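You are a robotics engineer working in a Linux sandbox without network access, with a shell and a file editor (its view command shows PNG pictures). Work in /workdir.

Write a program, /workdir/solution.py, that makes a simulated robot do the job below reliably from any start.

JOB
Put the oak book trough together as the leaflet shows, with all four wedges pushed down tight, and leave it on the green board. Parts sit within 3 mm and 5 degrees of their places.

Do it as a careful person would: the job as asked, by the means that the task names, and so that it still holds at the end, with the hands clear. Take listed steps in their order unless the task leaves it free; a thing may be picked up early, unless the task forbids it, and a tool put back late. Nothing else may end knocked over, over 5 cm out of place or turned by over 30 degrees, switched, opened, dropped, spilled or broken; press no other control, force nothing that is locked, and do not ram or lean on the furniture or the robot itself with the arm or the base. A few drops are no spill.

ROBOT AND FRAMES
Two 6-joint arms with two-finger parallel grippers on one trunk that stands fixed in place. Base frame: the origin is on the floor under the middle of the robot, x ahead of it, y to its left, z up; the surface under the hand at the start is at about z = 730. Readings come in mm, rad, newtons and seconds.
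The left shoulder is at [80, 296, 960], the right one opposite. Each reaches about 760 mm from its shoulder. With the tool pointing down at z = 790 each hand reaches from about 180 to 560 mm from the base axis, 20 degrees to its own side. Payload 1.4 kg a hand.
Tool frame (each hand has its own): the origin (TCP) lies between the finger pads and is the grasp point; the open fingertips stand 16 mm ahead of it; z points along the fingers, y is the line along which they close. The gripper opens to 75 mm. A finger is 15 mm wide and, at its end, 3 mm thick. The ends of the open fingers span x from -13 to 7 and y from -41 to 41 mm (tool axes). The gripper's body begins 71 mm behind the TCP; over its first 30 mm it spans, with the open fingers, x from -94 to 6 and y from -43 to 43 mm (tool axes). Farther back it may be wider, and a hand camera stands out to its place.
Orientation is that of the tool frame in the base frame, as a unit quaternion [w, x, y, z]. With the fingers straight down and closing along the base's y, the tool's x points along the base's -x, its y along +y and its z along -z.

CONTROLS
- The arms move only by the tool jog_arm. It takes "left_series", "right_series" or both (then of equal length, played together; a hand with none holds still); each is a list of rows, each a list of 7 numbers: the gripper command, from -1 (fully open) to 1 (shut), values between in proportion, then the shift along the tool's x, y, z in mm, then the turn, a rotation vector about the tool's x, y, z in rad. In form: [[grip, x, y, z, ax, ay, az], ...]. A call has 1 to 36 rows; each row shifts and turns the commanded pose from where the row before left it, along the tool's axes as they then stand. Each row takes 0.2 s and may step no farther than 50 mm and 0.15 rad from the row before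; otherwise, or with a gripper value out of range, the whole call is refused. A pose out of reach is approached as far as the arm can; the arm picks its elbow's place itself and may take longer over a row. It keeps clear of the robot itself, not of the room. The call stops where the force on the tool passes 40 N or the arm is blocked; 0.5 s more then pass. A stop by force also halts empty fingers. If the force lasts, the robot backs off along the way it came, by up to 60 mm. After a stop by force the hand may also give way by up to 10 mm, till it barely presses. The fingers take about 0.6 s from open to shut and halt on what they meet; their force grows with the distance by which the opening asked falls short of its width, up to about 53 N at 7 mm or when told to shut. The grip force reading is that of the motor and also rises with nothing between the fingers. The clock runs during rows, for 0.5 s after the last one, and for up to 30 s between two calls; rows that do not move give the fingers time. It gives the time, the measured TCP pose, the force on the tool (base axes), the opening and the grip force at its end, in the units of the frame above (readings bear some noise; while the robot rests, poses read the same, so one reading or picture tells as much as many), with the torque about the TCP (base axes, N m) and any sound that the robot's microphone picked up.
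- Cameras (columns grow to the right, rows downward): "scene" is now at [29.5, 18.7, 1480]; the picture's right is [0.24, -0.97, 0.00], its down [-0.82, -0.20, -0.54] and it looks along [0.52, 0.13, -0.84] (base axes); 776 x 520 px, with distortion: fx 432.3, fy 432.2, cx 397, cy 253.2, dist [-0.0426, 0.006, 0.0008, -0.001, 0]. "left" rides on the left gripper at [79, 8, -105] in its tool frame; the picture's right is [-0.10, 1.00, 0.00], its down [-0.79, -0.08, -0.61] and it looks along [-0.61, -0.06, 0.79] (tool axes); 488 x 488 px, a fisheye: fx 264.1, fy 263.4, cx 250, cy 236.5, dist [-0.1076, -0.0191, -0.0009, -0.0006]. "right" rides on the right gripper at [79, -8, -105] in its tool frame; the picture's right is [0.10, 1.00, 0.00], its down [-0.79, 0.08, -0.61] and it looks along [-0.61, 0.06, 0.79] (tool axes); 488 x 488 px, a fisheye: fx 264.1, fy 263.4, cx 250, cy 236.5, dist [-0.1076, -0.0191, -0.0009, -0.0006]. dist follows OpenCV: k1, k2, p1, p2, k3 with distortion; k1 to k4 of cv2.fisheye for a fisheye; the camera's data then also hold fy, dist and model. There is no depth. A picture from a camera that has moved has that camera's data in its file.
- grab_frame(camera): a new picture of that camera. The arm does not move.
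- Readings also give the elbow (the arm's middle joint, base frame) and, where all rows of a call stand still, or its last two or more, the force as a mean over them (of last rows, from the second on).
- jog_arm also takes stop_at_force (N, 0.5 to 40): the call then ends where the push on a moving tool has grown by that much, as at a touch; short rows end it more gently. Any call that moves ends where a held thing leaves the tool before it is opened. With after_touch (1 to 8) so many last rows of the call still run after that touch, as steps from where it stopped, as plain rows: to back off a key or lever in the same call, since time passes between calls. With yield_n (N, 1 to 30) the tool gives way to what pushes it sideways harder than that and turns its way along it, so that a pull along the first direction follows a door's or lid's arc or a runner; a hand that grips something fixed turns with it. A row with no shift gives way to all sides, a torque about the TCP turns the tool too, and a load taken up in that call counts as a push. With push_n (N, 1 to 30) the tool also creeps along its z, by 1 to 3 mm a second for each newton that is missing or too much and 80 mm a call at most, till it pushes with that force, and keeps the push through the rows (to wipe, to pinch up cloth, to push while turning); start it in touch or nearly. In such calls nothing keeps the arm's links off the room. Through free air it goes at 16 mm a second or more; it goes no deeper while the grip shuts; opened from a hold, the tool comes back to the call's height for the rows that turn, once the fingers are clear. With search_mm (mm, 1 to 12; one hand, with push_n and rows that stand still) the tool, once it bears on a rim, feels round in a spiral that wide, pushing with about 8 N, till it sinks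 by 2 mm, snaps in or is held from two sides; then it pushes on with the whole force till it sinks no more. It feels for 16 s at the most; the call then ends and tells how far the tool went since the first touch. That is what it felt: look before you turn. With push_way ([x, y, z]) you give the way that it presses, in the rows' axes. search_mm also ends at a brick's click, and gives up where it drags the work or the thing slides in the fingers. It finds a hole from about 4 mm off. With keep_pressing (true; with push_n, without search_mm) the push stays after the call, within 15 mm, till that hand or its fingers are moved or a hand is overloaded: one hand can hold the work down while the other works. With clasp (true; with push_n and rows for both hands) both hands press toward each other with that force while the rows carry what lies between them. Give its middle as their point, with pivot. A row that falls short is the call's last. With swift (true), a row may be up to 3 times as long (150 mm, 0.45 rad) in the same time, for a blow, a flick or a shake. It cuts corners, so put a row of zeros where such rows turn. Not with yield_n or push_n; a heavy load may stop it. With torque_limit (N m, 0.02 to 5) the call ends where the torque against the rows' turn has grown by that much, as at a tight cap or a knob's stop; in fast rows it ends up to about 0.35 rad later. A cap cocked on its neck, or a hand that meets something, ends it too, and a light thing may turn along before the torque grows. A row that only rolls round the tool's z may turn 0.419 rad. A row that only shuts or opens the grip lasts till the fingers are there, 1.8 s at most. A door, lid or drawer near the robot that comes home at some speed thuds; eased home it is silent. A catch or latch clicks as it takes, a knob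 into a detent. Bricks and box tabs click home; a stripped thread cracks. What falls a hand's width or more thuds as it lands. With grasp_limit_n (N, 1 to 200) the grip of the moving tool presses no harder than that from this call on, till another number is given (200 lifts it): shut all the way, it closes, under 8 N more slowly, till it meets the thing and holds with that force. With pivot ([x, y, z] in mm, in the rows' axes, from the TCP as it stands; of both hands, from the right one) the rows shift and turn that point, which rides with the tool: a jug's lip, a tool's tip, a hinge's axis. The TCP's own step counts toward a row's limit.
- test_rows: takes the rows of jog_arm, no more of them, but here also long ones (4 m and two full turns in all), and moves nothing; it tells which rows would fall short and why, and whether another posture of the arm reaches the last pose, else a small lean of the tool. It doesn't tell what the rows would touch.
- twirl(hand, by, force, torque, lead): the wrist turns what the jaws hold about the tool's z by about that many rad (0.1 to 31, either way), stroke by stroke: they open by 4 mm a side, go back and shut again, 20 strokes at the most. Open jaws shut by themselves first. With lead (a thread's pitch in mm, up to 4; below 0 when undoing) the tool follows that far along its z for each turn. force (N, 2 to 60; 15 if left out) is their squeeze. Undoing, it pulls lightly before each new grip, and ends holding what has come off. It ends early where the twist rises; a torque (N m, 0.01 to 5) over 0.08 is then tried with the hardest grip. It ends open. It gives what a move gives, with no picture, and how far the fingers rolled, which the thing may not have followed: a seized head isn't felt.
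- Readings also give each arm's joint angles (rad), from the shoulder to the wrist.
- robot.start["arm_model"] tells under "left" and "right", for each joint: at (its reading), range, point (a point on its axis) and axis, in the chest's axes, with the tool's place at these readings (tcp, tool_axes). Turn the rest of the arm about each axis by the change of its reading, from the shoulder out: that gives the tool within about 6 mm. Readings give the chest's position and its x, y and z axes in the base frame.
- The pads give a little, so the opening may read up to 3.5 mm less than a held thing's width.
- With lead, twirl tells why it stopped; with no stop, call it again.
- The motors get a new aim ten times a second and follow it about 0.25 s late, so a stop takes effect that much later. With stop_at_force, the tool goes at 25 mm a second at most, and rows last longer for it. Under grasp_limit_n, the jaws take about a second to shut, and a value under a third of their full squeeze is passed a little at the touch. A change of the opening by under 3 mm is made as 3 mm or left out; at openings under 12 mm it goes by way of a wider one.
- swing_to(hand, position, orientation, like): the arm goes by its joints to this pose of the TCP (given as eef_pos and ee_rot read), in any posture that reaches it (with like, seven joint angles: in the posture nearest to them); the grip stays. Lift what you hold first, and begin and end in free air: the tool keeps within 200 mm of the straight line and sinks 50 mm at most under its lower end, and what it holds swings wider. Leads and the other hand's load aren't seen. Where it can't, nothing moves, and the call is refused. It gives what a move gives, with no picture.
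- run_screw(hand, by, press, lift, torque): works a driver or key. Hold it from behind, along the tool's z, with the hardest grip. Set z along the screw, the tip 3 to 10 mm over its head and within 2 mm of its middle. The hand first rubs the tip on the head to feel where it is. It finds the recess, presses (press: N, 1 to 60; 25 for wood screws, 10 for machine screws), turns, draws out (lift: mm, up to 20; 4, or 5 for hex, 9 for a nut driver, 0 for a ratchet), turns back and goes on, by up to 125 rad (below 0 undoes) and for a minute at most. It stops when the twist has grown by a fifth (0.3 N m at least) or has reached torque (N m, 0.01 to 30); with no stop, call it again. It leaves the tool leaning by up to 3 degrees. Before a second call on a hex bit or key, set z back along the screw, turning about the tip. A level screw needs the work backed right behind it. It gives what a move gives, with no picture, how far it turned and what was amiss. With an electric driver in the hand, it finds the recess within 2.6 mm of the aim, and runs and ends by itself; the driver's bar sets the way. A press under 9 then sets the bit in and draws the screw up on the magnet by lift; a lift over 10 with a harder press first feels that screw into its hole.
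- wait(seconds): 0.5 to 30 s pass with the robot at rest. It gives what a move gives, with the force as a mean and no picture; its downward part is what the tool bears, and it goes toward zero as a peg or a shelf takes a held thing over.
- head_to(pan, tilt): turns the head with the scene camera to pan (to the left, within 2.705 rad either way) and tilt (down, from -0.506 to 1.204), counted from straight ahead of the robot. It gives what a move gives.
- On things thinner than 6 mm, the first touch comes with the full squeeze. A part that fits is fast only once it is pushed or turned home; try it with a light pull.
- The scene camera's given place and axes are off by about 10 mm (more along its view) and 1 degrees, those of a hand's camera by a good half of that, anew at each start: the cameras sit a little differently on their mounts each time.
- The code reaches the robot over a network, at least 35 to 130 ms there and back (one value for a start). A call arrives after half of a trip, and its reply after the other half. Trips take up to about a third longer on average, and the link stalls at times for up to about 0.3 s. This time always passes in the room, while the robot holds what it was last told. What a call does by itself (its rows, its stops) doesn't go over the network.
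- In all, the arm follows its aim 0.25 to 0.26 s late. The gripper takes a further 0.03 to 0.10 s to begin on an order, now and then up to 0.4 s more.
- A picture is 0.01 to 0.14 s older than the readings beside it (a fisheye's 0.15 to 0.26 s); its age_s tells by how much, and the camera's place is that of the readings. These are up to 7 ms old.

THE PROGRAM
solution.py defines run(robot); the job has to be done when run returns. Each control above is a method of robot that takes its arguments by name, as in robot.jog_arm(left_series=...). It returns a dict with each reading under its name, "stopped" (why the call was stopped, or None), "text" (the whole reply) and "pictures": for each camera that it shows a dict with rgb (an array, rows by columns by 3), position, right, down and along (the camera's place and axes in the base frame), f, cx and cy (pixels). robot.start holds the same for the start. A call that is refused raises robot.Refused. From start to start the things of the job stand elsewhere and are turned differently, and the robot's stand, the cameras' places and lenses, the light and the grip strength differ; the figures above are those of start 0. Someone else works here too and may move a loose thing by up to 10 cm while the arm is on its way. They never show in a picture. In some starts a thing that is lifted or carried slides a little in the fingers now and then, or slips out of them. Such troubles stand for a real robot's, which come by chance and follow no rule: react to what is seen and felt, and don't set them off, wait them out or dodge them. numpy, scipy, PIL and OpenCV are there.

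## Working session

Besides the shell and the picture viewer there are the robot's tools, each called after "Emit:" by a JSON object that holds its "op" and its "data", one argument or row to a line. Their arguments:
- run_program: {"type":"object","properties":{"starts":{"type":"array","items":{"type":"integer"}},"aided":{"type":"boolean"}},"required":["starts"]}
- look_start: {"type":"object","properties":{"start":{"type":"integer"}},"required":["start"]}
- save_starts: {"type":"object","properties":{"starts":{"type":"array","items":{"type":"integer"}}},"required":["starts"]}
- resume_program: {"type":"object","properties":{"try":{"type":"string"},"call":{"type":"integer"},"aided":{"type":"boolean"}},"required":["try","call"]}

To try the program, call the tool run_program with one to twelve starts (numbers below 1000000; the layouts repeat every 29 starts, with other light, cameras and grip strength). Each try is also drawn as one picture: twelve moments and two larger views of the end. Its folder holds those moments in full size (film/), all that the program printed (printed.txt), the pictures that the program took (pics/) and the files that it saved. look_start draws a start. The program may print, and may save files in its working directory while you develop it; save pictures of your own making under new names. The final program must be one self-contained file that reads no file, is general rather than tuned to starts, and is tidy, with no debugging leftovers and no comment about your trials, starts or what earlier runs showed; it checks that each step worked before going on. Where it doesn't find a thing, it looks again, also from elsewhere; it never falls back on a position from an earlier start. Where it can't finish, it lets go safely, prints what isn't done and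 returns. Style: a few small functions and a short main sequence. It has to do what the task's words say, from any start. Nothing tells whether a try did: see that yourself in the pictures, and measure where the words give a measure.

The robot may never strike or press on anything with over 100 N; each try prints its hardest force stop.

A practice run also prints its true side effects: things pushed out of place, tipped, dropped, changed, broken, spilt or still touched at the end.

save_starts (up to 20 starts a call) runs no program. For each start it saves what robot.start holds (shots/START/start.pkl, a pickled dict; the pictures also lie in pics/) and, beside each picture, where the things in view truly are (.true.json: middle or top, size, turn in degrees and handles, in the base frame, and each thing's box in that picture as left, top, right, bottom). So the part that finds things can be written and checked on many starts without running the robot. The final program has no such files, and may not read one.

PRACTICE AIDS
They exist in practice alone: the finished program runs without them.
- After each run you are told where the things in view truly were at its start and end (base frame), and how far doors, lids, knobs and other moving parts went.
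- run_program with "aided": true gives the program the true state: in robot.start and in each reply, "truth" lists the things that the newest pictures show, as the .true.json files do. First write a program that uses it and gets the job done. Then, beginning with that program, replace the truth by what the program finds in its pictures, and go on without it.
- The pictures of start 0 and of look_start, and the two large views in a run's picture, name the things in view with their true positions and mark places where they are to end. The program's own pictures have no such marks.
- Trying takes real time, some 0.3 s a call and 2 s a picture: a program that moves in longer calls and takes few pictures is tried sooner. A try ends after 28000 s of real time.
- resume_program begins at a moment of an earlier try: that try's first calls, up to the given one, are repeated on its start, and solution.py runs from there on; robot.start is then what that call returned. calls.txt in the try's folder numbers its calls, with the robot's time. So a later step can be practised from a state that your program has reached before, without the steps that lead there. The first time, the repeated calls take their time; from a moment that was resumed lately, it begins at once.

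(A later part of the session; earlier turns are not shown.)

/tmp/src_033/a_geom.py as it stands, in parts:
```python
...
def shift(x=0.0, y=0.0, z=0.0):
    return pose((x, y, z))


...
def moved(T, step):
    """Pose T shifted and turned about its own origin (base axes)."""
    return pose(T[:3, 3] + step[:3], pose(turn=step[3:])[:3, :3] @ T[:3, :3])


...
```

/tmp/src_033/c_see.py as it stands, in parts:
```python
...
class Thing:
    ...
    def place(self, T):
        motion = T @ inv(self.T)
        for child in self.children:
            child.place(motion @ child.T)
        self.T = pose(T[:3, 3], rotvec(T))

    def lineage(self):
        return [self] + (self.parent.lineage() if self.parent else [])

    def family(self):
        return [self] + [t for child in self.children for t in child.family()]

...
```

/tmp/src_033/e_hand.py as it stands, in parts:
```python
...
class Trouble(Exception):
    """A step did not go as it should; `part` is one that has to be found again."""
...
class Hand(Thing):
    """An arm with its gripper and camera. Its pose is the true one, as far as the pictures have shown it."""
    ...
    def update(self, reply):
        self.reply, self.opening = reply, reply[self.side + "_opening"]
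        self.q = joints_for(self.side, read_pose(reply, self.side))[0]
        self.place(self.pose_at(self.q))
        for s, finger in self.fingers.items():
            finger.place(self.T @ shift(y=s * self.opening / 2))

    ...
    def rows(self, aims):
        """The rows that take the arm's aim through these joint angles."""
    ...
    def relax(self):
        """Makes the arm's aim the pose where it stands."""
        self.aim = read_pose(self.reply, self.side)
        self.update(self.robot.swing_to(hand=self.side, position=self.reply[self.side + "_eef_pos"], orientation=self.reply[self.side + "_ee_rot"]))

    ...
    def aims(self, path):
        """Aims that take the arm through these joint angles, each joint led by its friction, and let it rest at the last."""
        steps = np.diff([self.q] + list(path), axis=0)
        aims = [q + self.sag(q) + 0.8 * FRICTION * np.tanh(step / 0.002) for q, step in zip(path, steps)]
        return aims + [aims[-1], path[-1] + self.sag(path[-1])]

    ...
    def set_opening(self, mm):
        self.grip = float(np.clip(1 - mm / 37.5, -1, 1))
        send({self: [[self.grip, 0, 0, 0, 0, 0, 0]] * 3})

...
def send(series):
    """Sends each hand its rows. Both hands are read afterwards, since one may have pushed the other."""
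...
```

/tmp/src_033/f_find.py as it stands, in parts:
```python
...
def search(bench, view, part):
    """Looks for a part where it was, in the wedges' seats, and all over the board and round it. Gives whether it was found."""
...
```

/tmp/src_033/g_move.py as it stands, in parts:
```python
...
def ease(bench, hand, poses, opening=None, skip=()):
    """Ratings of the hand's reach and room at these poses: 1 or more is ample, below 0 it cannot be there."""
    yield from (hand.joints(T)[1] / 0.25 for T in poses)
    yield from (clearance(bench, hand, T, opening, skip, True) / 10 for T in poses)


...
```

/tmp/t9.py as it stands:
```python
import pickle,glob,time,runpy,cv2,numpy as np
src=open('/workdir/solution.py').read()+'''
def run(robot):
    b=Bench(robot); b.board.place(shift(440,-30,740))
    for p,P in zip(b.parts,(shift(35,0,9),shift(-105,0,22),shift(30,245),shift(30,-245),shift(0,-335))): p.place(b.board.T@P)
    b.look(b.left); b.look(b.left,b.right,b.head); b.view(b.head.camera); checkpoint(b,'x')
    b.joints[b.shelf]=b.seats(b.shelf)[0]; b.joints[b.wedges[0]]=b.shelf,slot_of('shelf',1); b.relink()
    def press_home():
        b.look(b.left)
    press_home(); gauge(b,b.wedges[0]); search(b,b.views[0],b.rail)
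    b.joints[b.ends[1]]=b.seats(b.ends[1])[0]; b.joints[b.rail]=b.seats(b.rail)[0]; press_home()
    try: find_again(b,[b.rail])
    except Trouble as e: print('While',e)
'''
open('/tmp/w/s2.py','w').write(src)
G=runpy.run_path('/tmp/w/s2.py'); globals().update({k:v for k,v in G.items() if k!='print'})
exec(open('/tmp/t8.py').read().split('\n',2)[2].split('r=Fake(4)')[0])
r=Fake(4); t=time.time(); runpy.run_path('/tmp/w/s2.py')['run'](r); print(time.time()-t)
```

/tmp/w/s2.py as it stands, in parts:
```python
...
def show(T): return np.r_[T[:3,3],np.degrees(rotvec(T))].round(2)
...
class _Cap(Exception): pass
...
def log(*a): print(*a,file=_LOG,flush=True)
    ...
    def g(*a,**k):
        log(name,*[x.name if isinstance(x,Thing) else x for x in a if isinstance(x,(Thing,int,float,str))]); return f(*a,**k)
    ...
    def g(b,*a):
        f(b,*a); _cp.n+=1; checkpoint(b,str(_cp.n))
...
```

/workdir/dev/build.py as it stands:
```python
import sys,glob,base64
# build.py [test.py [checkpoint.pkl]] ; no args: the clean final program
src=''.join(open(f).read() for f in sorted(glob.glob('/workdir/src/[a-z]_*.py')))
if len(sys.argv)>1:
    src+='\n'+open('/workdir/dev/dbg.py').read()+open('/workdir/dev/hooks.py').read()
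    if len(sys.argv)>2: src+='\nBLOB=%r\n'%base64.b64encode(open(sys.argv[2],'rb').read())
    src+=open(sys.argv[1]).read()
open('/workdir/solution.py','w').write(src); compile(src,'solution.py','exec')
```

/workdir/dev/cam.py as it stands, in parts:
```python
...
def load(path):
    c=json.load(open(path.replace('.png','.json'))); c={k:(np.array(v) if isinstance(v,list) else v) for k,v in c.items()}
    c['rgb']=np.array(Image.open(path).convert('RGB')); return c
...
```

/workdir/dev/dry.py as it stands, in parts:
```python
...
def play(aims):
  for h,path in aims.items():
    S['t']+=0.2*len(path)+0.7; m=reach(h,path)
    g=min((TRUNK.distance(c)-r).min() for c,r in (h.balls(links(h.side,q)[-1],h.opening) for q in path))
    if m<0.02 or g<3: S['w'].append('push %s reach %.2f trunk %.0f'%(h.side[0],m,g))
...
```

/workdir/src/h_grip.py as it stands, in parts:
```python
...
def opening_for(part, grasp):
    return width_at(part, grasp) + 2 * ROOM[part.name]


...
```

```bash
cd /workdir; cat > dev/inject.py <<'E'
# ======== DEV: injected mishaps. PLAN: {'move':[names], 'drop':[(kind, side, nth, fraction)], 'stop': checkpoint}
import os, re
def _seed(robot):
    m=re.search(r'start(\d+)',os.getcwd()); log('cwd',os.getcwd())
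    return int(m.group(1)) if m else None
PLAN={'move':[],'drop':[],'stop':99}; _rng=[None]; _seen=collections.Counter()
_cn=come_near
def come_near(b,h,p,g):
    root=p.lineage()[-1]; key=root.name+(h.side if root.name=='end' else '')
    if key in PLAN['move'] and root in b.parts:
        PLAN['move'].remove(key); T0=root.T
        for _ in range(200):
            a=_rng[0].uniform(0,6.3); d=_rng[0].uniform(50,100)*np.array([np.cos(a),np.sin(a),0])
            root.place(moved(T0,np.r_[d,0,0,_rng[0].uniform(-.15,.15)]))
            if min(ease(b,h,[p.T@g@shift(z=-k) for k in(0,65)],opening_for(p,g),root.family()))>0.3: break
        log('INJECT move',key,d)
    _cn(b,h,p,g)
_fo=Hand.follow
def _f(self,path):
    if self.load and sys._getframe(1).f_code.co_name=='travel' and sys._getframe(2).f_code.co_name not in('stand','park','make_way'):
        k=(self.load.name,self.side); _seen[k]+=1
        for d in PLAN['drop']:
            if d[:2]==k and d[2]==_seen[k]:
                n=int(d[3]*(len(path)-1)); g=self.grip
                if n>24: play({self:self.aims(path)[:n-24]}); rows=self.rows(self.aims(path[n-24:])[:28])
                else: rows=self.rows(self.aims(path)[:n+4])
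                for r in rows[-4:]: r[0]=float(1-(self.width+14)/37.5)
                send({self:rows[:36]}); log('INJECT drop',k,show(self.load.T)); self.set_opening(0); self.relax()
                raise Trouble('the arm was stopped: the held thing left the tool')
    _fo(self,path)
Hand.follow=_f
_ck=checkpoint
def checkpoint(b,name):
    _ck(b,name)
    if len(b.tight)>=PLAN['stop']: raise _Cap()
_run2=run
def run(robot):
    n=_seed(robot); h=int(abs(sum(robot.start['left_eef_pos'])+7*sum(robot.start['right_eef_pos']))*10)
    _rng[0]=np.random.default_rng(h); PLAN.update(plan(n if n is not None else h,_rng[0])); log('PLAN',n,h,PLAN)
    _run2(robot)
E
cat dev/inject.py > /tmp/t34.py; cat >> /tmp/t34.py <<'E'
CAP[:]=[750,6]
def plan(n,r):
    drops=[[('wedge','right',1,r.uniform(0.3,1))],[('wedge','left',1,r.uniform(0,0.7))],[('wedge','right',1,r.uniform(0,0.3))],[('wedge','left',1,r.uniform(0.7,1))]]
    return {'move':[['shelf'],['endleft'],['block']][n%3],'drop':drops[n//3%4],'stop':1}
E
python3 dev/build.py /tmp/t34.py; python3 dev/dry.py 3 8; (cd /tmp/w && python3 /tmp/t9.py | tail -3); ls runs/033_start58 | grep -v "^[kv][0-9]"
```

```text
3 [432.  81.] t=778 pics=183 cpu=20 rail 28 
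8 [532.  78.] t=871 pics=201 cpu=20 rail 28 
9.139118194580078
calls.txt
cp_1.pkl
cp_2.pkl
cp_3.pkl
cp_4.pkl
cp_5.pkl
cp_6.pkl
cp_7.pkl
cp_8.pkl
cp_9.pkl
film
film.png
joints.txt
log.txt
pics
printed.txt
s000.pkl
solution.py
truth.txt
```

Emit:
{"op": "run_program", "data": {
  "starts": [85,86,87,88,89,90,91,92,93,94,95,96],
  "aided": true
}}

```text
start 85: the program ran to its end; ended at 309 s after 222 calls; force stops 0; side effects: none; picture: runs/034_start85/film.png
truly, at the start (base frame, mm): green board top [392.0, 64.0, 740.0], turned -90.0 degrees; trough shelf middle [427.0, 64.0, 749.0], turned -90.0 degrees; trough rail middle [287.0, 64.0, 762.0], turned -90.0 degrees; trough end middle [422.0, 309.0, 808.0], turned -90.0 degrees; dark wedge middle [333.0, -271.0, 777.0], turned -90.0 degrees; dark wedge middle [373.0, -271.0, 777.0], turned -90.0 degrees; trough end middle [422.0, -181.0, 808.0], turned -90.0 degrees; dark wedge middle [413.0, -271.0, 777.0], turned -90.0 degrees; dark wedge middle [453.0, -271.0, 777.0], turned -90.0 degrees; book trough parts board middle [392.0, 64.0, 735.0], turned -90.0 degrees; turned knob middle [525.0, -612.0, 923.0], turned -90.0 degrees; split spindle middle [514.0, -535.0, 812.0], turned -90.0 degrees; wedge block middle [393.0, -271.0, 755.0], turned -90.0 degrees; split spindle middle [566.0, -535.0, 812.0], turned 10.0 degrees; spindle middle [525.0, -660.0, 826.0], turned -90.0 degrees; spindle block middle [540.0, -535.0, 741.0], turned -90.0 degrees
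truly, at the end (base frame, mm): green board top [392.0, 64.0, 740.0], turned -90.0 degrees; trough shelf middle [410.0, 108.0, 767.0], turned -82.0 degrees; trough rail middle [304.0, 65.0, 749.0], turned -95.0 degrees; trough end middle [415.0, 226.0, 809.0], turned -82.0 degrees; dark wedge middle [314.0, -215.0, 772.0], turned -98.0 degrees; dark wedge middle [356.0, -253.0, 777.0], turned -98.0 degrees; trough end middle [422.0, -181.0, 808.0], turned -90.0 degrees; dark wedge middle [396.0, -259.0, 777.0], turned -98.0 degrees; dark wedge middle [435.0, -264.0, 777.0], turned -98.0 degrees; turned knob middle [525.0, -612.0, 923.0], turned -90.0 degrees; split spindle middle [514.0, -535.0, 812.0], turned -90.0 degrees; wedge block middle [376.0, -256.0, 755.0], turned -98.0 degrees; split spindle middle [566.0, -535.0, 812.0], turned 10.0 degrees; spindle middle [525.0, -660.0, 826.0], turned -90.0 degrees; spindle block middle [540.0, -535.0, 741.0], turned -90.0 degrees; top rail middle [525.0, -730.0, 896.0], turned -90.0 degrees
While wedging the shelf on the left: the arm was stopped: the held thing left the tool
While wedging the shelf on the left: the wedge has moved
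While wedging the shelf on the left: the right hand cannot get at the wedge
While wedging the shelf on the left: the right hand cannot get at the wedge
While wedging the shelf on the left: the right hand cannot get at the wedge
While wedging the shelf on the left: the right hand cannot get at the wedge
Stopped: wedging the shelf on the left fails again and again
Not done: wedging the shelf on the left; putting the rail on; wedging the rail on the left; putting the end on; wedging the shelf on the right; wedging the rail on the right

start 86: the program ran to its end; ended at 239 s after 180 calls; force stops 0; side effects: none; picture: runs/034_start86/film.png
truly, at the start (base frame, mm): green board top [435.0, 4.0, 740.0], turned -89.0 degrees; trough shelf middle [470.0, 4.0, 749.0], turned -89.0 degrees; trough rail middle [330.0, 3.0, 762.0], turned -89.0 degrees; trough end middle [463.0, 249.0, 808.0], turned -89.0 degrees; dark wedge middle [379.0, -332.0, 777.0], turned -89.0 degrees; dark wedge middle [419.0, -331.0, 777.0], turned -89.0 degrees; trough end middle [468.0, -241.0, 808.0], turned -89.0 degrees; dark wedge middle [459.0, -331.0, 777.0], turned -89.0 degrees; dark wedge middle [499.0, -331.0, 777.0], turned -89.0 degrees; book trough parts board middle [435.0, 4.0, 735.0], turned -89.0 degrees; wedge block middle [439.0, -331.0, 755.0], turned -89.0 degrees; turned knob middle [575.0, -662.0, 923.0], turned -90.0 degrees; split spindle middle [564.0, -585.0, 812.0], turned -90.0 degrees; split spindle middle [616.0, -585.0, 812.0], turned 10.0 degrees; spindle middle [575.0, -710.0, 826.0], turned -90.0 degrees; spindle block middle [590.0, -585.0, 741.0], turned -90.0 degrees
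truly, at the end (base frame, mm): green board top [435.0, 4.0, 740.0], turned -89.0 degrees; trough shelf middle [437.0, 99.0, 767.0], turned -90.0 degrees; trough rail middle [330.0, 3.0, 762.0], turned -89.0 degrees; trough end middle [459.0, 215.0, 809.0], turned -90.0 degrees; dark wedge middle [358.0, -148.0, 772.0], turned -88.0 degrees; dark wedge middle [370.0, -290.0, 777.0], turned -105.0 degrees; trough end middle [468.0, -241.0, 808.0], turned -89.0 degrees; dark wedge middle [409.0, -301.0, 777.0], turned -105.0 degrees; dark wedge middle [448.0, -311.0, 777.0], turned -105.0 degrees; wedge block middle [390.0, -295.0, 755.0], turned -105.0 degrees; split spindle middle [564.0, -585.0, 812.0], turned -90.0 degrees; turned knob middle [575.0, -662.0, 923.0], turned -90.0 degrees; split spindle middle [616.0, -585.0, 812.0], turned 10.0 degrees; spindle block middle [590.0, -585.0, 741.0], turned -90.0 degrees; spindle middle [575.0, -710.0, 826.0], turned -90.0 degrees
While wedging the shelf on the left: the arm was stopped: the held thing left the tool
While wedging the shelf on the left: the wedge is not where it was
While wedging the shelf on the left: the right hand cannot get at the wedge
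While wedging the shelf on the left: the right hand cannot get at the wedge
While wedging the shelf on the left: the right hand cannot get at the wedge
While wedging the shelf on the left: the right hand cannot get at the wedge
Stopped: wedging the shelf on the left fails again and again
Not done: wedging the shelf on the left; putting the rail on; wedging the rail on the left; putting the end on; wedging the shelf on the right; wedging the rail on the right; putting the wedge block back

start 87: the program ran to its end; ended at 316 s after 118 calls; force stops 0; side effects: none; picture: runs/034_start87/film.png
truly, at the start (base frame, mm): green board top [432.0, 170.0, 740.0], turned -88.0 degrees; trough shelf middle [467.0, 171.0, 749.0], turned -88.0 degrees; trough rail middle [327.0, 166.0, 762.0], turned -88.0 degrees; trough end middle [453.0, 416.0, 808.0], turned -88.0 degrees; dark wedge middle [384.0, -167.0, 777.0], turned -88.0 degrees; dark wedge middle [424.0, -166.0, 777.0], turned -88.0 degrees; trough end middle [470.0, -74.0, 808.0], turned -88.0 degrees; dark wedge middle [464.0, -164.0, 777.0], turned -88.0 degrees; dark wedge middle [504.0, -163.0, 777.0], turned -88.0 degrees; turned knob middle [575.0, -512.0, 923.0], turned -90.0 degrees; book trough parts board middle [432.0, 170.0, 735.0], turned -88.0 degrees; split spindle middle [564.0, -435.0, 812.0], turned -90.0 degrees; spindle middle [575.0, -560.0, 826.0], turned -90.0 degrees; wedge block middle [444.0, -165.0, 755.0], turned -88.0 degrees; split spindle middle [616.0, -435.0, 812.0], turned 10.0 degrees; top rail middle [575.0, -630.0, 896.0], turned -90.0 degrees
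truly, at the end (base frame, mm): green board top [432.0, 170.0, 740.0], turned -88.0 degrees; trough shelf middle [432.0, 152.0, 749.0], turned -111.0 degrees; trough rail middle [327.0, 166.0, 762.0], turned -88.0 degrees; trough end middle [463.0, 403.0, 808.0], turned -90.0 degrees; dark wedge middle [385.0, -191.0, 783.0], turned -88.0 degrees; dark wedge middle [424.0, -189.0, 783.0], turned -88.0 degrees; trough end middle [473.0, -138.0, 783.0], turned -88.0 degrees; dark wedge middle [464.0, -188.0, 783.0], turned -88.0 degrees; dark wedge middle [504.0, -187.0, 783.0], turned -88.0 degrees; turned knob middle [575.0, -512.0, 923.0], turned -90.0 degrees; split spindle middle [564.0, -435.0, 812.0], turned -90.0 degrees; spindle middle [575.0, -560.0, 826.0], turned -90.0 degrees; top rail middle [575.0, -630.0, 896.0], turned -90.0 degrees; spindle middle [575.0, -607.0, 826.0], turned -90.0 degrees; split spindle middle [616.0, -435.0, 812.0], turned 10.0 degrees; wedge block middle [444.0, -176.0, 764.0], turned -88.0 degrees
While putting the shelf on: the end has slid in the left hand
While putting the shelf on: the end was not found
While putting the shelf on: the end was not found
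While putting the shelf on: the end was not found
While putting the shelf on: the end was not found
While putting the shelf on: the end was not found
Stopped: putting the shelf on fails again and again
Not done: putting the shelf on; wedging the shelf on the left; putting the rail on; wedging the rail on the left; putting the end on; wedging the shelf on the right; wedging the rail on the right

start 88: the program ran to its end; ended at 343 s after 245 calls; force stops 0; side effects: none; picture: runs/034_start88/film.png
truly, at the start (base frame, mm): green board top [445.0, -56.0, 740.0], turned -90.0 degrees; trough shelf middle [480.0, -56.0, 749.0], turned -90.0 degrees; trough rail middle [340.0, -57.0, 762.0], turned -90.0 degrees; trough end middle [473.0, 189.0, 808.0], turned -90.0 degrees; dark wedge middle [388.0, -392.0, 777.0], turned -90.0 degrees; dark wedge middle [428.0, -391.0, 777.0], turned -90.0 degrees; trough end middle [477.0, -301.0, 808.0], turned -90.0 degrees; dark wedge middle [468.0, -391.0, 777.0], turned -90.0 degrees; dark wedge middle [508.0, -391.0, 777.0], turned -90.0 degrees; wedge block middle [448.0, -391.0, 755.0], turned -90.0 degrees; book trough parts board middle [445.0, -56.0, 735.0], turned -90.0 degrees; split spindle middle [564.0, -635.0, 812.0], turned -90.0 degrees; split spindle middle [616.0, -635.0, 812.0], turned 10.0 degrees
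truly, at the end (base frame, mm): green board top [445.0, -56.0, 740.0], turned -90.0 degrees; trough shelf middle [452.0, 65.0, 767.0], turned -91.0 degrees; trough rail middle [340.0, -57.0, 762.0], turned -90.0 degrees; trough end middle [475.0, 180.0, 809.0], turned -91.0 degrees; dark wedge middle [369.0, 6.0, 772.0], turned -89.0 degrees; dark wedge middle [454.0, 199.0, 777.0], turned -91.0 degrees; trough end middle [477.0, -301.0, 808.0], turned -90.0 degrees; dark wedge middle [415.0, -362.0, 777.0], turned -113.0 degrees; dark wedge middle [452.0, -378.0, 777.0], turned -114.0 degrees; book trough parts board middle [445.0, -56.0, 735.0], turned -90.0 degrees; wedge block middle [397.0, -354.0, 755.0], turned -114.0 degrees; book trough leaflet middle [761.0, -106.0, 863.0], turned -93.0 degrees
While wedging the shelf on the left: the arm was stopped: the held thing left the tool
While wedging the shelf on the left: the wedge is not where it was
cap

start 89: the program ran to its end; ended at 385 s after 266 calls; force stops 0; side effects: none; picture: runs/034_start89/film.png
truly, at the start (base frame, mm): green board top [438.0, 33.0, 740.0], turned -89.0 degrees; trough shelf middle [473.0, 34.0, 749.0], turned -89.0 degrees; trough rail middle [333.0, 31.0, 762.0], turned -89.0 degrees; trough end middle [462.0, 279.0, 808.0], turned -89.0 degrees; dark wedge middle [387.0, -303.0, 777.0], turned -89.0 degrees; dark wedge middle [427.0, -302.0, 777.0], turned -89.0 degrees; trough end middle [474.0, -211.0, 808.0], turned -89.0 degrees; dark wedge middle [467.0, -301.0, 777.0], turned -89.0 degrees; dark wedge middle [507.0, -300.0, 777.0], turned -89.0 degrees; book trough parts board middle [438.0, 33.0, 735.0], turned -89.0 degrees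; turned knob middle [575.0, -612.0, 923.0], turned -90.0 degrees; split spindle middle [564.0, -535.0, 812.0], turned -90.0 degrees; spindle middle [575.0, -660.0, 826.0], turned -90.0 degrees; top rail middle [575.0, -730.0, 896.0], turned -90.0 degrees; spindle middle [575.0, -707.0, 826.0], turned -90.0 degrees; wedge block middle [447.0, -302.0, 755.0], turned -89.0 degrees
truly, at the end (base frame, mm): green board top [438.0, 33.0, 740.0], turned -89.0 degrees; trough shelf middle [430.0, 109.0, 767.0], turned -87.0 degrees; trough rail middle [333.0, 31.0, 762.0], turned -89.0 degrees; trough end middle [445.0, 225.0, 809.0], turned -87.0 degrees; dark wedge middle [423.0, 243.0, 777.0], turned -87.0 degrees; dark wedge middle [395.0, -281.0, 777.0], turned -105.0 degrees; trough end middle [474.0, -211.0, 808.0], turned -89.0 degrees; dark wedge middle [434.0, -292.0, 777.0], turned -105.0 degrees; dark wedge middle [472.0, -302.0, 777.0], turned -105.0 degrees; book trough parts board middle [438.0, 33.0, 735.0], turned -89.0 degrees; book trough leaflet middle [760.0, 42.0, 863.0], turned -93.0 degrees; wedge block middle [414.0, -286.0, 755.0], turned -105.0 degrees
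While wedging the shelf on the left: the arm was stopped: the held thing left the tool
While wedging the shelf on the left: the right hand cannot reach its place
While wedging the shelf on the left: the right hand cannot reach its place
cap

start 90: the program ran to its end; ended at 360 s after 259 calls; force stops 0; side effects: none; picture: runs/034_start90/film.png
truly, at the start (base frame, mm): green board top [432.0, 81.0, 740.0], turned -90.0 degrees; trough shelf middle [467.0, 81.0, 749.0], turned -90.0 degrees; trough rail middle [327.0, 81.0, 762.0], turned -90.0 degrees; trough end middle [462.0, 326.0, 808.0], turned -90.0 degrees; dark wedge middle [372.0, -254.0, 777.0], turned -90.0 degrees; dark wedge middle [412.0, -254.0, 777.0], turned -90.0 degrees; trough end middle [462.0, -164.0, 808.0], turned -90.0 degrees; dark wedge middle [452.0, -254.0, 777.0], turned -90.0 degrees; dark wedge middle [492.0, -254.0, 777.0], turned -90.0 degrees; book trough parts board middle [432.0, 81.0, 735.0], turned -90.0 degrees; turned knob middle [575.0, -562.0, 923.0], turned -90.0 degrees; split spindle middle [564.0, -485.0, 812.0], turned -90.0 degrees; spindle middle [575.0, -610.0, 826.0], turned -90.0 degrees; top rail middle [575.0, -680.0, 896.0], turned -90.0 degrees; spindle middle [575.0, -657.0, 826.0], turned -90.0 degrees; split spindle middle [616.0, -485.0, 812.0], turned 10.0 degrees
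truly, at the end (base frame, mm): green board top [432.0, 81.0, 740.0], turned -90.0 degrees; trough shelf middle [416.0, 137.0, 767.0], turned -81.0 degrees; trough rail middle [327.0, 81.0, 762.0], turned -90.0 degrees; trough end middle [420.0, 254.0, 809.0], turned -81.0 degrees; dark wedge middle [396.0, 270.0, 777.0], turned -81.0 degrees; trough end middle [462.0, -164.0, 808.0], turned -90.0 degrees; dark wedge middle [452.0, -263.0, 777.0], turned -99.0 degrees; dark wedge middle [492.0, -269.0, 777.0], turned -98.0 degrees; wedge block middle [432.0, -260.0, 755.0], turned -99.0 degrees; book trough parts board middle [432.0, 81.0, 735.0], turned -90.0 degrees; split spindle middle [564.0, -485.0, 812.0], turned -90.0 degrees; book trough leaflet middle [723.0, 120.0, 863.0], turned -89.0 degrees; split spindle middle [616.0, -485.0, 812.0], turned 10.0 degrees; spindle block middle [590.0, -485.0, 741.0], turned -90.0 degrees; turned knob middle [575.0, -562.0, 923.0], turned -90.0 degrees
While wedging the shelf on the left: the arm was stopped: the held thing left the tool
While wedging the shelf on the left: the right hand missed the wedge
cap

start 91: the program ran to its end; ended at 303 s after 217 calls; force stops 0; side effects: none; picture: runs/034_start91/film.png
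truly, at the start (base frame, mm): green board top [444.0, -24.0, 740.0], turned -90.0 degrees; trough shelf middle [479.0, -24.0, 749.0], turned -90.0 degrees; trough rail middle [339.0, -24.0, 762.0], turned -90.0 degrees; trough end middle [475.0, 221.0, 808.0], turned -90.0 degrees; dark wedge middle [384.0, -359.0, 777.0], turned -90.0 degrees; dark wedge middle [424.0, -359.0, 777.0], turned -90.0 degrees; trough end middle [474.0, -269.0, 808.0], turned -90.0 degrees; dark wedge middle [464.0, -359.0, 777.0], turned -90.0 degrees; dark wedge middle [504.0, -359.0, 777.0], turned -90.0 degrees; book trough parts board middle [444.0, -24.0, 735.0], turned -90.0 degrees; wedge block middle [444.0, -359.0, 755.0], turned -90.0 degrees; split spindle middle [564.0, -635.0, 812.0], turned -90.0 degrees; turned knob middle [575.0, -712.0, 923.0], turned -90.0 degrees; split spindle middle [616.0, -635.0, 812.0], turned 10.0 degrees; spindle middle [575.0, -760.0, 826.0], turned -90.0 degrees; spindle block middle [590.0, -635.0, 741.0], turned -90.0 degrees
truly, at the end (base frame, mm): green board top [444.0, -24.0, 740.0], turned -90.0 degrees; trough shelf middle [450.0, 89.0, 767.0], turned -91.0 degrees; trough rail middle [339.0, -24.0, 762.0], turned -90.0 degrees; trough end middle [474.0, 205.0, 808.0], turned -91.0 degrees; dark wedge middle [370.0, -319.0, 774.0], turned -158.0 degrees; dark wedge middle [394.0, -336.0, 777.0], turned -114.0 degrees; trough end middle [474.0, -269.0, 808.0], turned -90.0 degrees; dark wedge middle [431.0, -353.0, 777.0], turned -114.0 degrees; dark wedge middle [468.0, -370.0, 777.0], turned -114.0 degrees; wedge block middle [413.0, -345.0, 755.0], turned -114.0 degrees; split spindle middle [564.0, -635.0, 812.0], turned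 -90.0 degrees; turned knob middle [575.0, -712.0, 923.0], turned -90.0 degrees; split spindle middle [616.0, -635.0, 812.0], turned 10.0 degrees
While putting the shelf on: the arm was stopped: stopped in row 5 (right hand): the held thing left the tool; the commanded pose is now the measured one
While wedging the shelf on the left: the arm was stopped: the held thing left the tool
While wedging the shelf on the left: the wedge is not where it was
While wedging the shelf on the left: the right hand cannot get at the wedge
While wedging the shelf on the left: the right hand cannot get at the wedge
While wedging the shelf on the left: the right hand cannot get at the wedge
While wedging the shelf on the left: the right hand cannot get at the wedge
cap

start 92: the program ran to its end; ended at 517 s after 426 calls; force stops 0; side effects: none; picture: runs/034_start92/film.png
truly, at the start (base frame, mm): green board top [437.0, -40.0, 740.0], turned -89.0 degrees; trough shelf middle [472.0, -39.0, 749.0], turned -89.0 degrees; trough rail middle [332.0, -41.0, 762.0], turned -89.0 degrees; trough end middle [463.0, 206.0, 808.0], turned -89.0 degrees; dark wedge middle [383.0, -376.0, 777.0], turned -89.0 degrees; dark wedge middle [423.0, -375.0, 777.0], turned -89.0 degrees; trough end middle [471.0, -284.0, 808.0], turned -89.0 degrees; dark wedge middle [463.0, -374.0, 777.0], turned -89.0 degrees; dark wedge middle [503.0, -374.0, 777.0], turned -89.0 degrees; book trough parts board middle [437.0, -40.0, 735.0], turned -89.0 degrees; wedge block middle [443.0, -375.0, 755.0], turned -89.0 degrees
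truly, at the end (base frame, mm): green board top [437.0, -39.0, 740.0], turned -89.0 degrees; trough shelf middle [443.0, 80.0, 767.0], turned -89.0 degrees; trough rail middle [362.0, -39.0, 749.0], turned -93.0 degrees; trough end middle [462.0, 197.0, 808.0], turned -89.0 degrees; dark wedge middle [504.0, -377.0, 744.0], turned -134.0 degrees; dark wedge middle [357.0, -323.0, 777.0], turned -124.0 degrees; trough end middle [471.0, -284.0, 808.0], turned -89.0 degrees; dark wedge middle [390.0, -345.0, 777.0], turned -124.0 degrees; dark wedge middle [423.0, -368.0, 777.0], turned -124.0 degrees; wedge block middle [373.0, -334.0, 755.0], turned -124.0 degrees; split spindle middle [564.0, -635.0, 812.0], turned -90.0 degrees; turned knob middle [575.0, -712.0, 923.0], turned -90.0 degrees; split spindle middle [616.0, -635.0, 812.0], turned 10.0 degrees; spindle block middle [590.0, -635.0, 741.0], turned -90.0 degrees
While wedging the shelf on the left: the arm was stopped: the held thing left the tool
While wedging the shelf on the left: the wedge has moved
While wedging the shelf on the left: the right hand cannot reach its place
While wedging the shelf on the left: the right hand cannot reach its place
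While wedging the shelf on the left: the right hand cannot reach its place
While wedging the shelf on the left: the right hand cannot reach its place
Stopped: wedging the shelf on the left fails again and again
Not done: wedging the shelf on the left; putting the rail on; wedging the rail on the left; putting the end on; wedging the shelf on the right; wedging the rail on the right; putting the wedge block back

start 93: the program ran to its end; ended at 269 s after 178 calls; force stops 0; side effects: none; picture: runs/034_start93/film.png
truly, at the start (base frame, mm): green board top [397.0, 122.0, 740.0], turned -90.0 degrees; trough shelf middle [432.0, 122.0, 749.0], turned -90.0 degrees; trough rail middle [292.0, 122.0, 762.0], turned -90.0 degrees; trough end middle [427.0, 367.0, 808.0], turned -90.0 degrees; dark wedge middle [338.0, -213.0, 777.0], turned -90.0 degrees; dark wedge middle [378.0, -213.0, 777.0], turned -90.0 degrees; trough end middle [428.0, -123.0, 808.0], turned -90.0 degrees; dark wedge middle [418.0, -213.0, 777.0], turned -90.0 degrees; dark wedge middle [458.0, -213.0, 777.0], turned -90.0 degrees; turned knob middle [525.0, -512.0, 923.0], turned -90.0 degrees; spindle middle [525.0, -560.0, 826.0], turned -90.0 degrees; top rail middle [525.0, -630.0, 896.0], turned -90.0 degrees; split spindle middle [514.0, -435.0, 812.0], turned -90.0 degrees; spindle middle [525.0, -607.0, 826.0], turned -90.0 degrees; book trough parts board middle [397.0, 122.0, 735.0], turned -90.0 degrees; spindle middle [525.0, -654.0, 826.0], turned -90.0 degrees
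truly, at the end (base frame, mm): green board top [397.0, 122.0, 740.0], turned -90.0 degrees; trough shelf middle [395.0, 149.0, 767.0], turned -81.0 degrees; trough rail middle [292.0, 122.0, 762.0], turned -90.0 degrees; trough end middle [398.0, 268.0, 809.0], turned -81.0 degrees; dark wedge middle [338.0, 303.0, 772.0], turned -81.0 degrees; dark wedge middle [378.0, -216.0, 777.0], turned -98.0 degrees; trough end middle [428.0, -123.0, 808.0], turned -90.0 degrees; dark wedge middle [418.0, -222.0, 777.0], turned -98.0 degrees; dark wedge middle [457.0, -227.0, 777.0], turned -98.0 degrees; turned knob middle [525.0, -512.0, 923.0], turned -90.0 degrees; split spindle middle [514.0, -435.0, 812.0], turned -90.0 degrees; spindle middle [525.0, -560.0, 826.0], turned -90.0 degrees; top rail middle [525.0, -630.0, 896.0], turned -90.0 degrees; split spindle middle [566.0, -435.0, 812.0], turned 10.0 degrees; spindle middle [525.0, -607.0, 826.0], turned -90.0 degrees; wedge block middle [398.0, -219.0, 755.0], turned -98.0 degrees
While wedging the shelf on the left: the arm was stopped: the held thing left the tool
While wedging the shelf on the left: the wedge is not where it was
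While wedging the shelf on the left: the right hand cannot get at the wedge
While wedging the shelf on the left: the right hand cannot get at the wedge
While wedging the shelf on the left: the right hand cannot get at the wedge
While wedging the shelf on the left: the right hand cannot get at the wedge
Stopped: wedging the shelf on the left fails again and again
Not done: wedging the shelf on the left; putting the rail on; wedging the rail on the left; putting the end on; wedging the shelf on the right; wedging the rail on the right

start 94: the program ran to its end; ended at 341 s after 242 calls; force stops 0; side effects: none; picture: runs/034_start94/film.png
truly, at the start (base frame, mm): green board top [435.0, 4.0, 740.0], turned -89.0 degrees; trough shelf middle [470.0, 5.0, 749.0], turned -89.0 degrees; trough rail middle [330.0, 2.0, 762.0], turned -89.0 degrees; trough end middle [460.0, 250.0, 808.0], turned -89.0 degrees; dark wedge middle [381.0, -332.0, 777.0], turned -89.0 degrees; dark wedge middle [421.0, -331.0, 777.0], turned -89.0 degrees; trough end middle [469.0, -240.0, 808.0], turned -89.0 degrees; dark wedge middle [461.0, -330.0, 777.0], turned -89.0 degrees; dark wedge middle [501.0, -330.0, 777.0], turned -89.0 degrees; book trough parts board middle [435.0, 4.0, 735.0], turned -89.0 degrees; turned knob middle [575.0, -662.0, 923.0], turned -90.0 degrees; split spindle middle [564.0, -585.0, 812.0], turned -90.0 degrees; wedge block middle [441.0, -331.0, 755.0], turned -89.0 degrees; spindle middle [575.0, -710.0, 826.0], turned -90.0 degrees; split spindle middle [616.0, -585.0, 812.0], turned 10.0 degrees; top rail middle [575.0, -780.0, 896.0], turned -90.0 degrees
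truly, at the end (base frame, mm): green board top [435.0, 4.0, 740.0], turned -89.0 degrees; trough shelf middle [445.0, 96.0, 767.0], turned -89.0 degrees; trough rail middle [330.0, 2.0, 762.0], turned -89.0 degrees; trough end middle [463.0, 213.0, 809.0], turned -90.0 degrees; dark wedge middle [421.0, 259.0, 772.0], turned -92.0 degrees; dark wedge middle [377.0, -308.0, 777.0], turned -113.0 degrees; trough end middle [469.0, -240.0, 808.0], turned -89.0 degrees; dark wedge middle [413.0, -324.0, 777.0], turned -113.0 degrees; dark wedge middle [450.0, -339.0, 777.0], turned -113.0 degrees; wedge block middle [395.0, -316.0, 755.0], turned -113.0 degrees; split spindle middle [564.0, -585.0, 812.0], turned -90.0 degrees; turned knob middle [575.0, -662.0, 923.0], turned -90.0 degrees; split spindle middle [616.0, -585.0, 812.0], turned 10.0 degrees; spindle block middle [590.0, -585.0, 741.0], turned -90.0 degrees; spindle middle [575.0, -710.0, 826.0], turned -90.0 degrees
While wedging the shelf on the left: the arm was stopped: the held thing left the tool
While wedging the shelf on the left: the left hand cannot reach its place
While wedging the shelf on the left: the left hand cannot reach its place
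While wedging the shelf on the left: the wedge has moved
While wedging the shelf on the left: the right hand cannot get at the wedge
While wedging the shelf on the left: the right hand cannot get at the wedge
Stopped: wedging the shelf on the left fails again and again
Not done: wedging the shelf on the left; putting the rail on; wedging the rail on the left; putting the end on; wedging the shelf on the right; wedging the rail on the right; putting the wedge block back

start 95: the program ran to its end; ended at 38 s after 24 calls; force stops 0; side effects: none; picture: runs/034_start95/film.png
truly, at the start (base frame, mm): green board top [532.0, 78.0, 740.0], turned -90.0 degrees; trough shelf middle [567.0, 78.0, 749.0], turned -90.0 degrees; trough rail middle [427.0, 79.0, 762.0], turned -90.0 degrees; trough end middle [563.0, 323.0, 808.0], turned -90.0 degrees; dark wedge middle [470.0, -257.0, 777.0], turned -90.0 degrees; dark wedge middle [510.0, -257.0, 777.0], turned -90.0 degrees; trough end middle [561.0, -167.0, 808.0], turned -90.0 degrees; dark wedge middle [550.0, -257.0, 777.0], turned -90.0 degrees; dark wedge middle [590.0, -257.0, 777.0], turned -90.0 degrees; turned knob middle [675.0, -562.0, 923.0], turned -90.0 degrees; split spindle middle [664.0, -485.0, 812.0], turned -90.0 degrees; spindle middle [675.0, -610.0, 826.0], turned -90.0 degrees; top rail middle [675.0, -680.0, 896.0], turned -90.0 degrees; spindle middle [675.0, -657.0, 826.0], turned -90.0 degrees; wedge block middle [530.0, -257.0, 755.0], turned -90.0 degrees; spindle middle [675.0, -704.0, 826.0], turned -90.0 degrees
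truly, at the end (base frame, mm): green board top [532.0, 78.0, 740.0], turned -90.0 degrees; trough shelf middle [567.0, 78.0, 749.0], turned -90.0 degrees; trough rail middle [427.0, 79.0, 762.0], turned -90.0 degrees; trough end middle [563.0, 323.0, 808.0], turned -90.0 degrees; dark wedge middle [470.0, -257.0, 777.0], turned -90.0 degrees; dark wedge middle [510.0, -257.0, 777.0], turned -90.0 degrees; trough end middle [561.0, -167.0, 808.0], turned -90.0 degrees; dark wedge middle [550.0, -257.0, 777.0], turned -90.0 degrees; dark wedge middle [590.0, -257.0, 777.0], turned -90.0 degrees; wedge block middle [530.0, -257.0, 755.0], turned -90.0 degrees; turned knob middle [675.0, -562.0, 923.0], turned -90.0 degrees; split spindle middle [664.0, -485.0, 812.0], turned -90.0 degrees
While putting the shelf on: the right hand cannot get at the shelf
While putting the shelf on: the right hand cannot get at the shelf
While putting the shelf on: the right hand cannot get at the shelf
While putting the shelf on: the right hand cannot get at the shelf
While putting the shelf on: the right hand cannot get at the shelf
While putting the shelf on: the right hand cannot get at the shelf
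Stopped: putting the shelf on fails again and again
Not done: putting the shelf on; wedging the shelf on the left; putting the rail on; wedging the rail on the left; putting the end on; wedging the shelf on the right; wedging the rail on the right

start 96: the program ran to its end; ended at 230 s after 154 calls; force stops 0; side effects: none; picture: runs/034_start96/film.png
truly, at the start (base frame, mm): green board top [424.0, 134.0, 740.0], turned -89.0 degrees; trough shelf middle [459.0, 135.0, 749.0], turned -89.0 degrees; trough rail middle [319.0, 132.0, 762.0], turned -89.0 degrees; trough end middle [449.0, 380.0, 808.0], turned -89.0 degrees; dark wedge middle [371.0, -202.0, 777.0], turned -89.0 degrees; dark wedge middle [411.0, -201.0, 777.0], turned -89.0 degrees; trough end middle [459.0, -110.0, 808.0], turned -89.0 degrees; dark wedge middle [451.0, -200.0, 777.0], turned -89.0 degrees; dark wedge middle [491.0, -199.0, 777.0], turned -89.0 degrees; book trough parts board middle [424.0, 134.0, 735.0], turned -89.0 degrees; turned knob middle [575.0, -562.0, 923.0], turned -90.0 degrees; split spindle middle [564.0, -485.0, 812.0], turned -90.0 degrees; spindle middle [575.0, -610.0, 826.0], turned -90.0 degrees; split spindle middle [616.0, -485.0, 812.0], turned 10.0 degrees; top rail middle [575.0, -680.0, 896.0], turned -90.0 degrees; spindle middle [575.0, -657.0, 826.0], turned -90.0 degrees
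truly, at the end (base frame, mm): green board top [424.0, 134.0, 740.0], turned -89.0 degrees; trough shelf middle [424.0, 164.0, 767.0], turned -79.0 degrees; trough rail middle [319.0, 132.0, 762.0], turned -89.0 degrees; trough end middle [424.0, 282.0, 808.0], turned -80.0 degrees; dark wedge middle [352.0, -145.0, 772.0], turned -87.0 degrees; dark wedge middle [398.0, -187.0, 777.0], turned -89.0 degrees; trough end middle [459.0, -110.0, 808.0], turned -89.0 degrees; dark wedge middle [438.0, -186.0, 777.0], turned -89.0 degrees; dark wedge middle [479.0, -185.0, 777.0], turned -89.0 degrees; turned knob middle [575.0, -562.0, 923.0], turned -90.0 degrees; split spindle middle [564.0, -485.0, 812.0], turned -90.0 degrees; wedge block middle [418.0, -187.0, 755.0], turned -89.0 degrees; spindle middle [575.0, -610.0, 826.0], turned -90.0 degrees; split spindle middle [616.0, -485.0, 812.0], turned 10.0 degrees; top rail middle [575.0, -680.0, 896.0], turned -90.0 degrees; spindle block middle [590.0, -485.0, 741.0], turned -90.0 degrees
While wedging the shelf on the left: the arm was stopped: the held thing left the tool
Stopped: it found no way there; nothing moved
Not done: wedging the shelf on the left; putting the rail on; wedging the rail on the left; putting the end on; wedging the shelf on the right; wedging the rail on the right
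```

```bash
cd /workdir; head -30 runs/034_start95/log.txt | cut -c1-200; echo; head -75 runs/034_start87/log.txt | cut -c1-200
```

```text
cwd /workdir/runs/034_start95
PLAN 95 69291 {'move': ['block'], 'drop': [('wedge', 'left', 1, 0.8394891361092274)], 'stop': 1}
park left hand
park right hand
search shelf
    found True 1.00 [561.07  77.52 749.     0.     0.    -0.1 ]
search rail
    found True 0.98 [420.36  77.87 762.     0.     0.    -0.11]
search end
    found True 0.98 [556.97 323.04 740.     0.     0.     0.15]
search end
    found True 0.89 [ 555.94 -168.15  740.      0.      0.     -0.55]
search block
    found True 0.98 [ 525.4  -258.86  740.      0.      0.     -0.41]
join shelf
  choose best_grasp [   0.    -50.      9.   -104.09  104.09   37.89] -0.55 (0.0s)
  choose best_grasp [  0.     0.     9.   104.09 104.09 -37.89] 0.37 (0.0s)
  choose best_grasp [   0.    -50.      9.   -104.09  104.09   37.89] -0.55 (0.0s)
PRINT While putting the shelf on: the right hand cannot get at the shelf
recover False
park left hand
park right hand
find_again
join shelf
  choose best_grasp [   0.    -50.      9.   -104.09  104.09   37.89] -0.55 (0.0s)
  choose best_grasp [  0.     0.     9.   104.09 104.09 -37.89] 0.37 (0.0s)
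  choose best_grasp [   0.    -50.      9.   -104.09  104.09   37.89] -0.55 (0.0s)
PRINT While putting the shelf on: the right hand cannot get at the shelf
recover False
park left hand

cwd /workdir/runs/034_start87
PLAN 87 71549 {'move': ['shelf'], 'drop': [('wedge', 'left', 1, 0.19463109842701493)], 'stop': 1}
park left hand
park right hand
search shelf
    found True 0.99 [473.95 176.26 749.     0.     0.     2.95]
search rail
    found True 0.99 [333.43 168.61 762.     0.     0.     2.88]
search end
    found True 1.00 [456.81 421.01 740.     0.     0.     3.36]
search end
    found True 0.94 [481.88 -69.2  740.     0.     0.     2.72]
search block
    found True 0.98 [ 456.07 -160.85  740.      0.      0.      2.74]
join shelf
  choose best_grasp [   0.    -50.      9.   -104.09  104.09   37.89] 0.67 (0.0s)
  choose best_grasp [   0.    -50.      9.   -104.09  104.09   37.89] 0.67 (0.0s)
take right hand shelf
INJECT move shelf [-46.34  22.97   0.  ]
  choose come_near  1.00 (0.0s)
  look 0 t=28 (1.4s) 0.96 r[ 17.  -12.7  -5.1  -2.   -1.   -0.2] s0.97/169 r0.97/187 e0.88/85
  look 1 t=34 (0.2s) 0.95 r[ 3.5 -0.1 -0.  -0.1  0.4 -0.3] s0.96/250 r0.90/130 e0.96/134
  look 2 t=39 (0.2s) 0.94 r[-1.2  1.4 -0.3  0.2 -0.1  0.2] s0.95/229 r0.87/102 e0.96/148
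  look 3 t=44 (0.2s) 0.98 r[ 0.2  0.7  0.6 -0.1  0.  -0.1] s0.97/212 r1.00/90 e0.99/134
lift right hand 25
  look 4 t=48 (0.2s) 0.98 r[ 2.2  0.6 -1.2 -0.1  0.7  0.2] s0.97/204 r0.96/110 e0.98/120
  choose best_grasp [-18.   0.  98.   0. 145.   0.] 1.00 (0.0s)
  choose best_grasp [-18.   0.  98.   0. 145.   0.] 1.00 (0.0s)
take left hand end
  choose come_near  1.00 (0.0s)
  look 5 t=53 (0.2s) 0.89 l[ 2.8 -1.2 -2.  -0.2 -0.3  0.4] s0.93/133 e0.82/152 e0.09/11
  look 6 t=56 (0.2s) 0.95 l[-0.1 -2.   2.4 -0.1  0.2  0. ] s0.96/141 r1.00/44 e0.88/174
  look 7 t=59 (0.2s) 0.91 l[ 0.3 -1.   0.5  0.2  0.2 -0. ] s0.96/137 e0.78/157
  look 8 t=62 (0.2s) 0.93 l[-0.3 -0.8  1.  -0.   0.2  0.1] s0.98/129 e0.84/193
bring_together shelf
  choose bring_together [429.11 373.34 740.     0.     0.     2.94] 0.60 (1.8s)
lift left hand 8
  look 9 t=66 (0.2s) 0.96 l[-0.1 -0.4 -0.8 -0.   0.1 -0.1] s0.99/130 e0.88/135
  look 10 t=69 (0.9s) 0.85 l[ 0.5  1.6  1.5  0.3 -0.3  0.1] s0.99/141 e0.62/172
PRINT While putting the shelf on: the end has slid in the left hand
recover False
set_aside left hand
  choose set_aside [450.35 402.46 740.     0.     0.     0.23] 1.00 (0.0s)
  look 11 t=72 (0.6s) 0.91 l[-0.8 -0.7 -0.9 -0.3  0.  -0.2] s0.98/125 e0.78/180
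  look 12 t=76 (0.2s) 0.92 l[ 0.   0.4  0.  -0.1 -0.1  0.2] s0.98/127 e0.81/180
release left hand
  look 13 t=81 (0.2s) 0.88 l[-1.2 -2.7  1.9  0.2  0.1 -0. ] s0.98/130 e0.71/161
park left hand
park right hand
find_again
search end
    found True 1.00 [463.89 405.98 747.4    1.19  -2.2    1.43]
search end
    found False 0.00 [482.16 -68.94 740.     0.     0.     2.89]
search block
    found False 0.00 [ 456.98 -161.72  740.      0.      0.      2.83]
  choose viewpoints [ 309.27  367.19  930.      4.36 -169.95    0.38] 0.90 (0.0s)
  look 14 t=102 (1.0s) 0.76 l[ 3.6  2.  -2.5 -0.5 -0.7 -0. ] r0.98/163 e0.71/17 e0.28/95 b0.27/22
search end
    found False 0.00 [480.96 -87.83 740.     0.     0.     2.02]
search block
    found False 0.00 [ 457.08 -161.68  740.      0.      0.      2.84]
park left hand
  choose viewpoints [ 315.93  237.36  930.      4.36 -169.95    0.38] 0.84 (0.0s)
  look 15 t=114 (1.1s) 0.78 l[0.1 0.8 0.2 0.3 0.  0.1] r0.96/207 e0.85/119 e0.27/112 b0.53/34 w1.00/14 w0.92/13 w0.17/12
search end
    found False 0.00 [482.47 -88.31 740.     0.     0.     2.57]
search block
    found False 0.00 [ 457.95 -191.7   740.      0.      0.      8.13]
park left hand
PRINT While putting the shelf on: the end was not found
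recover False
park left hand
park right hand
find_again
```

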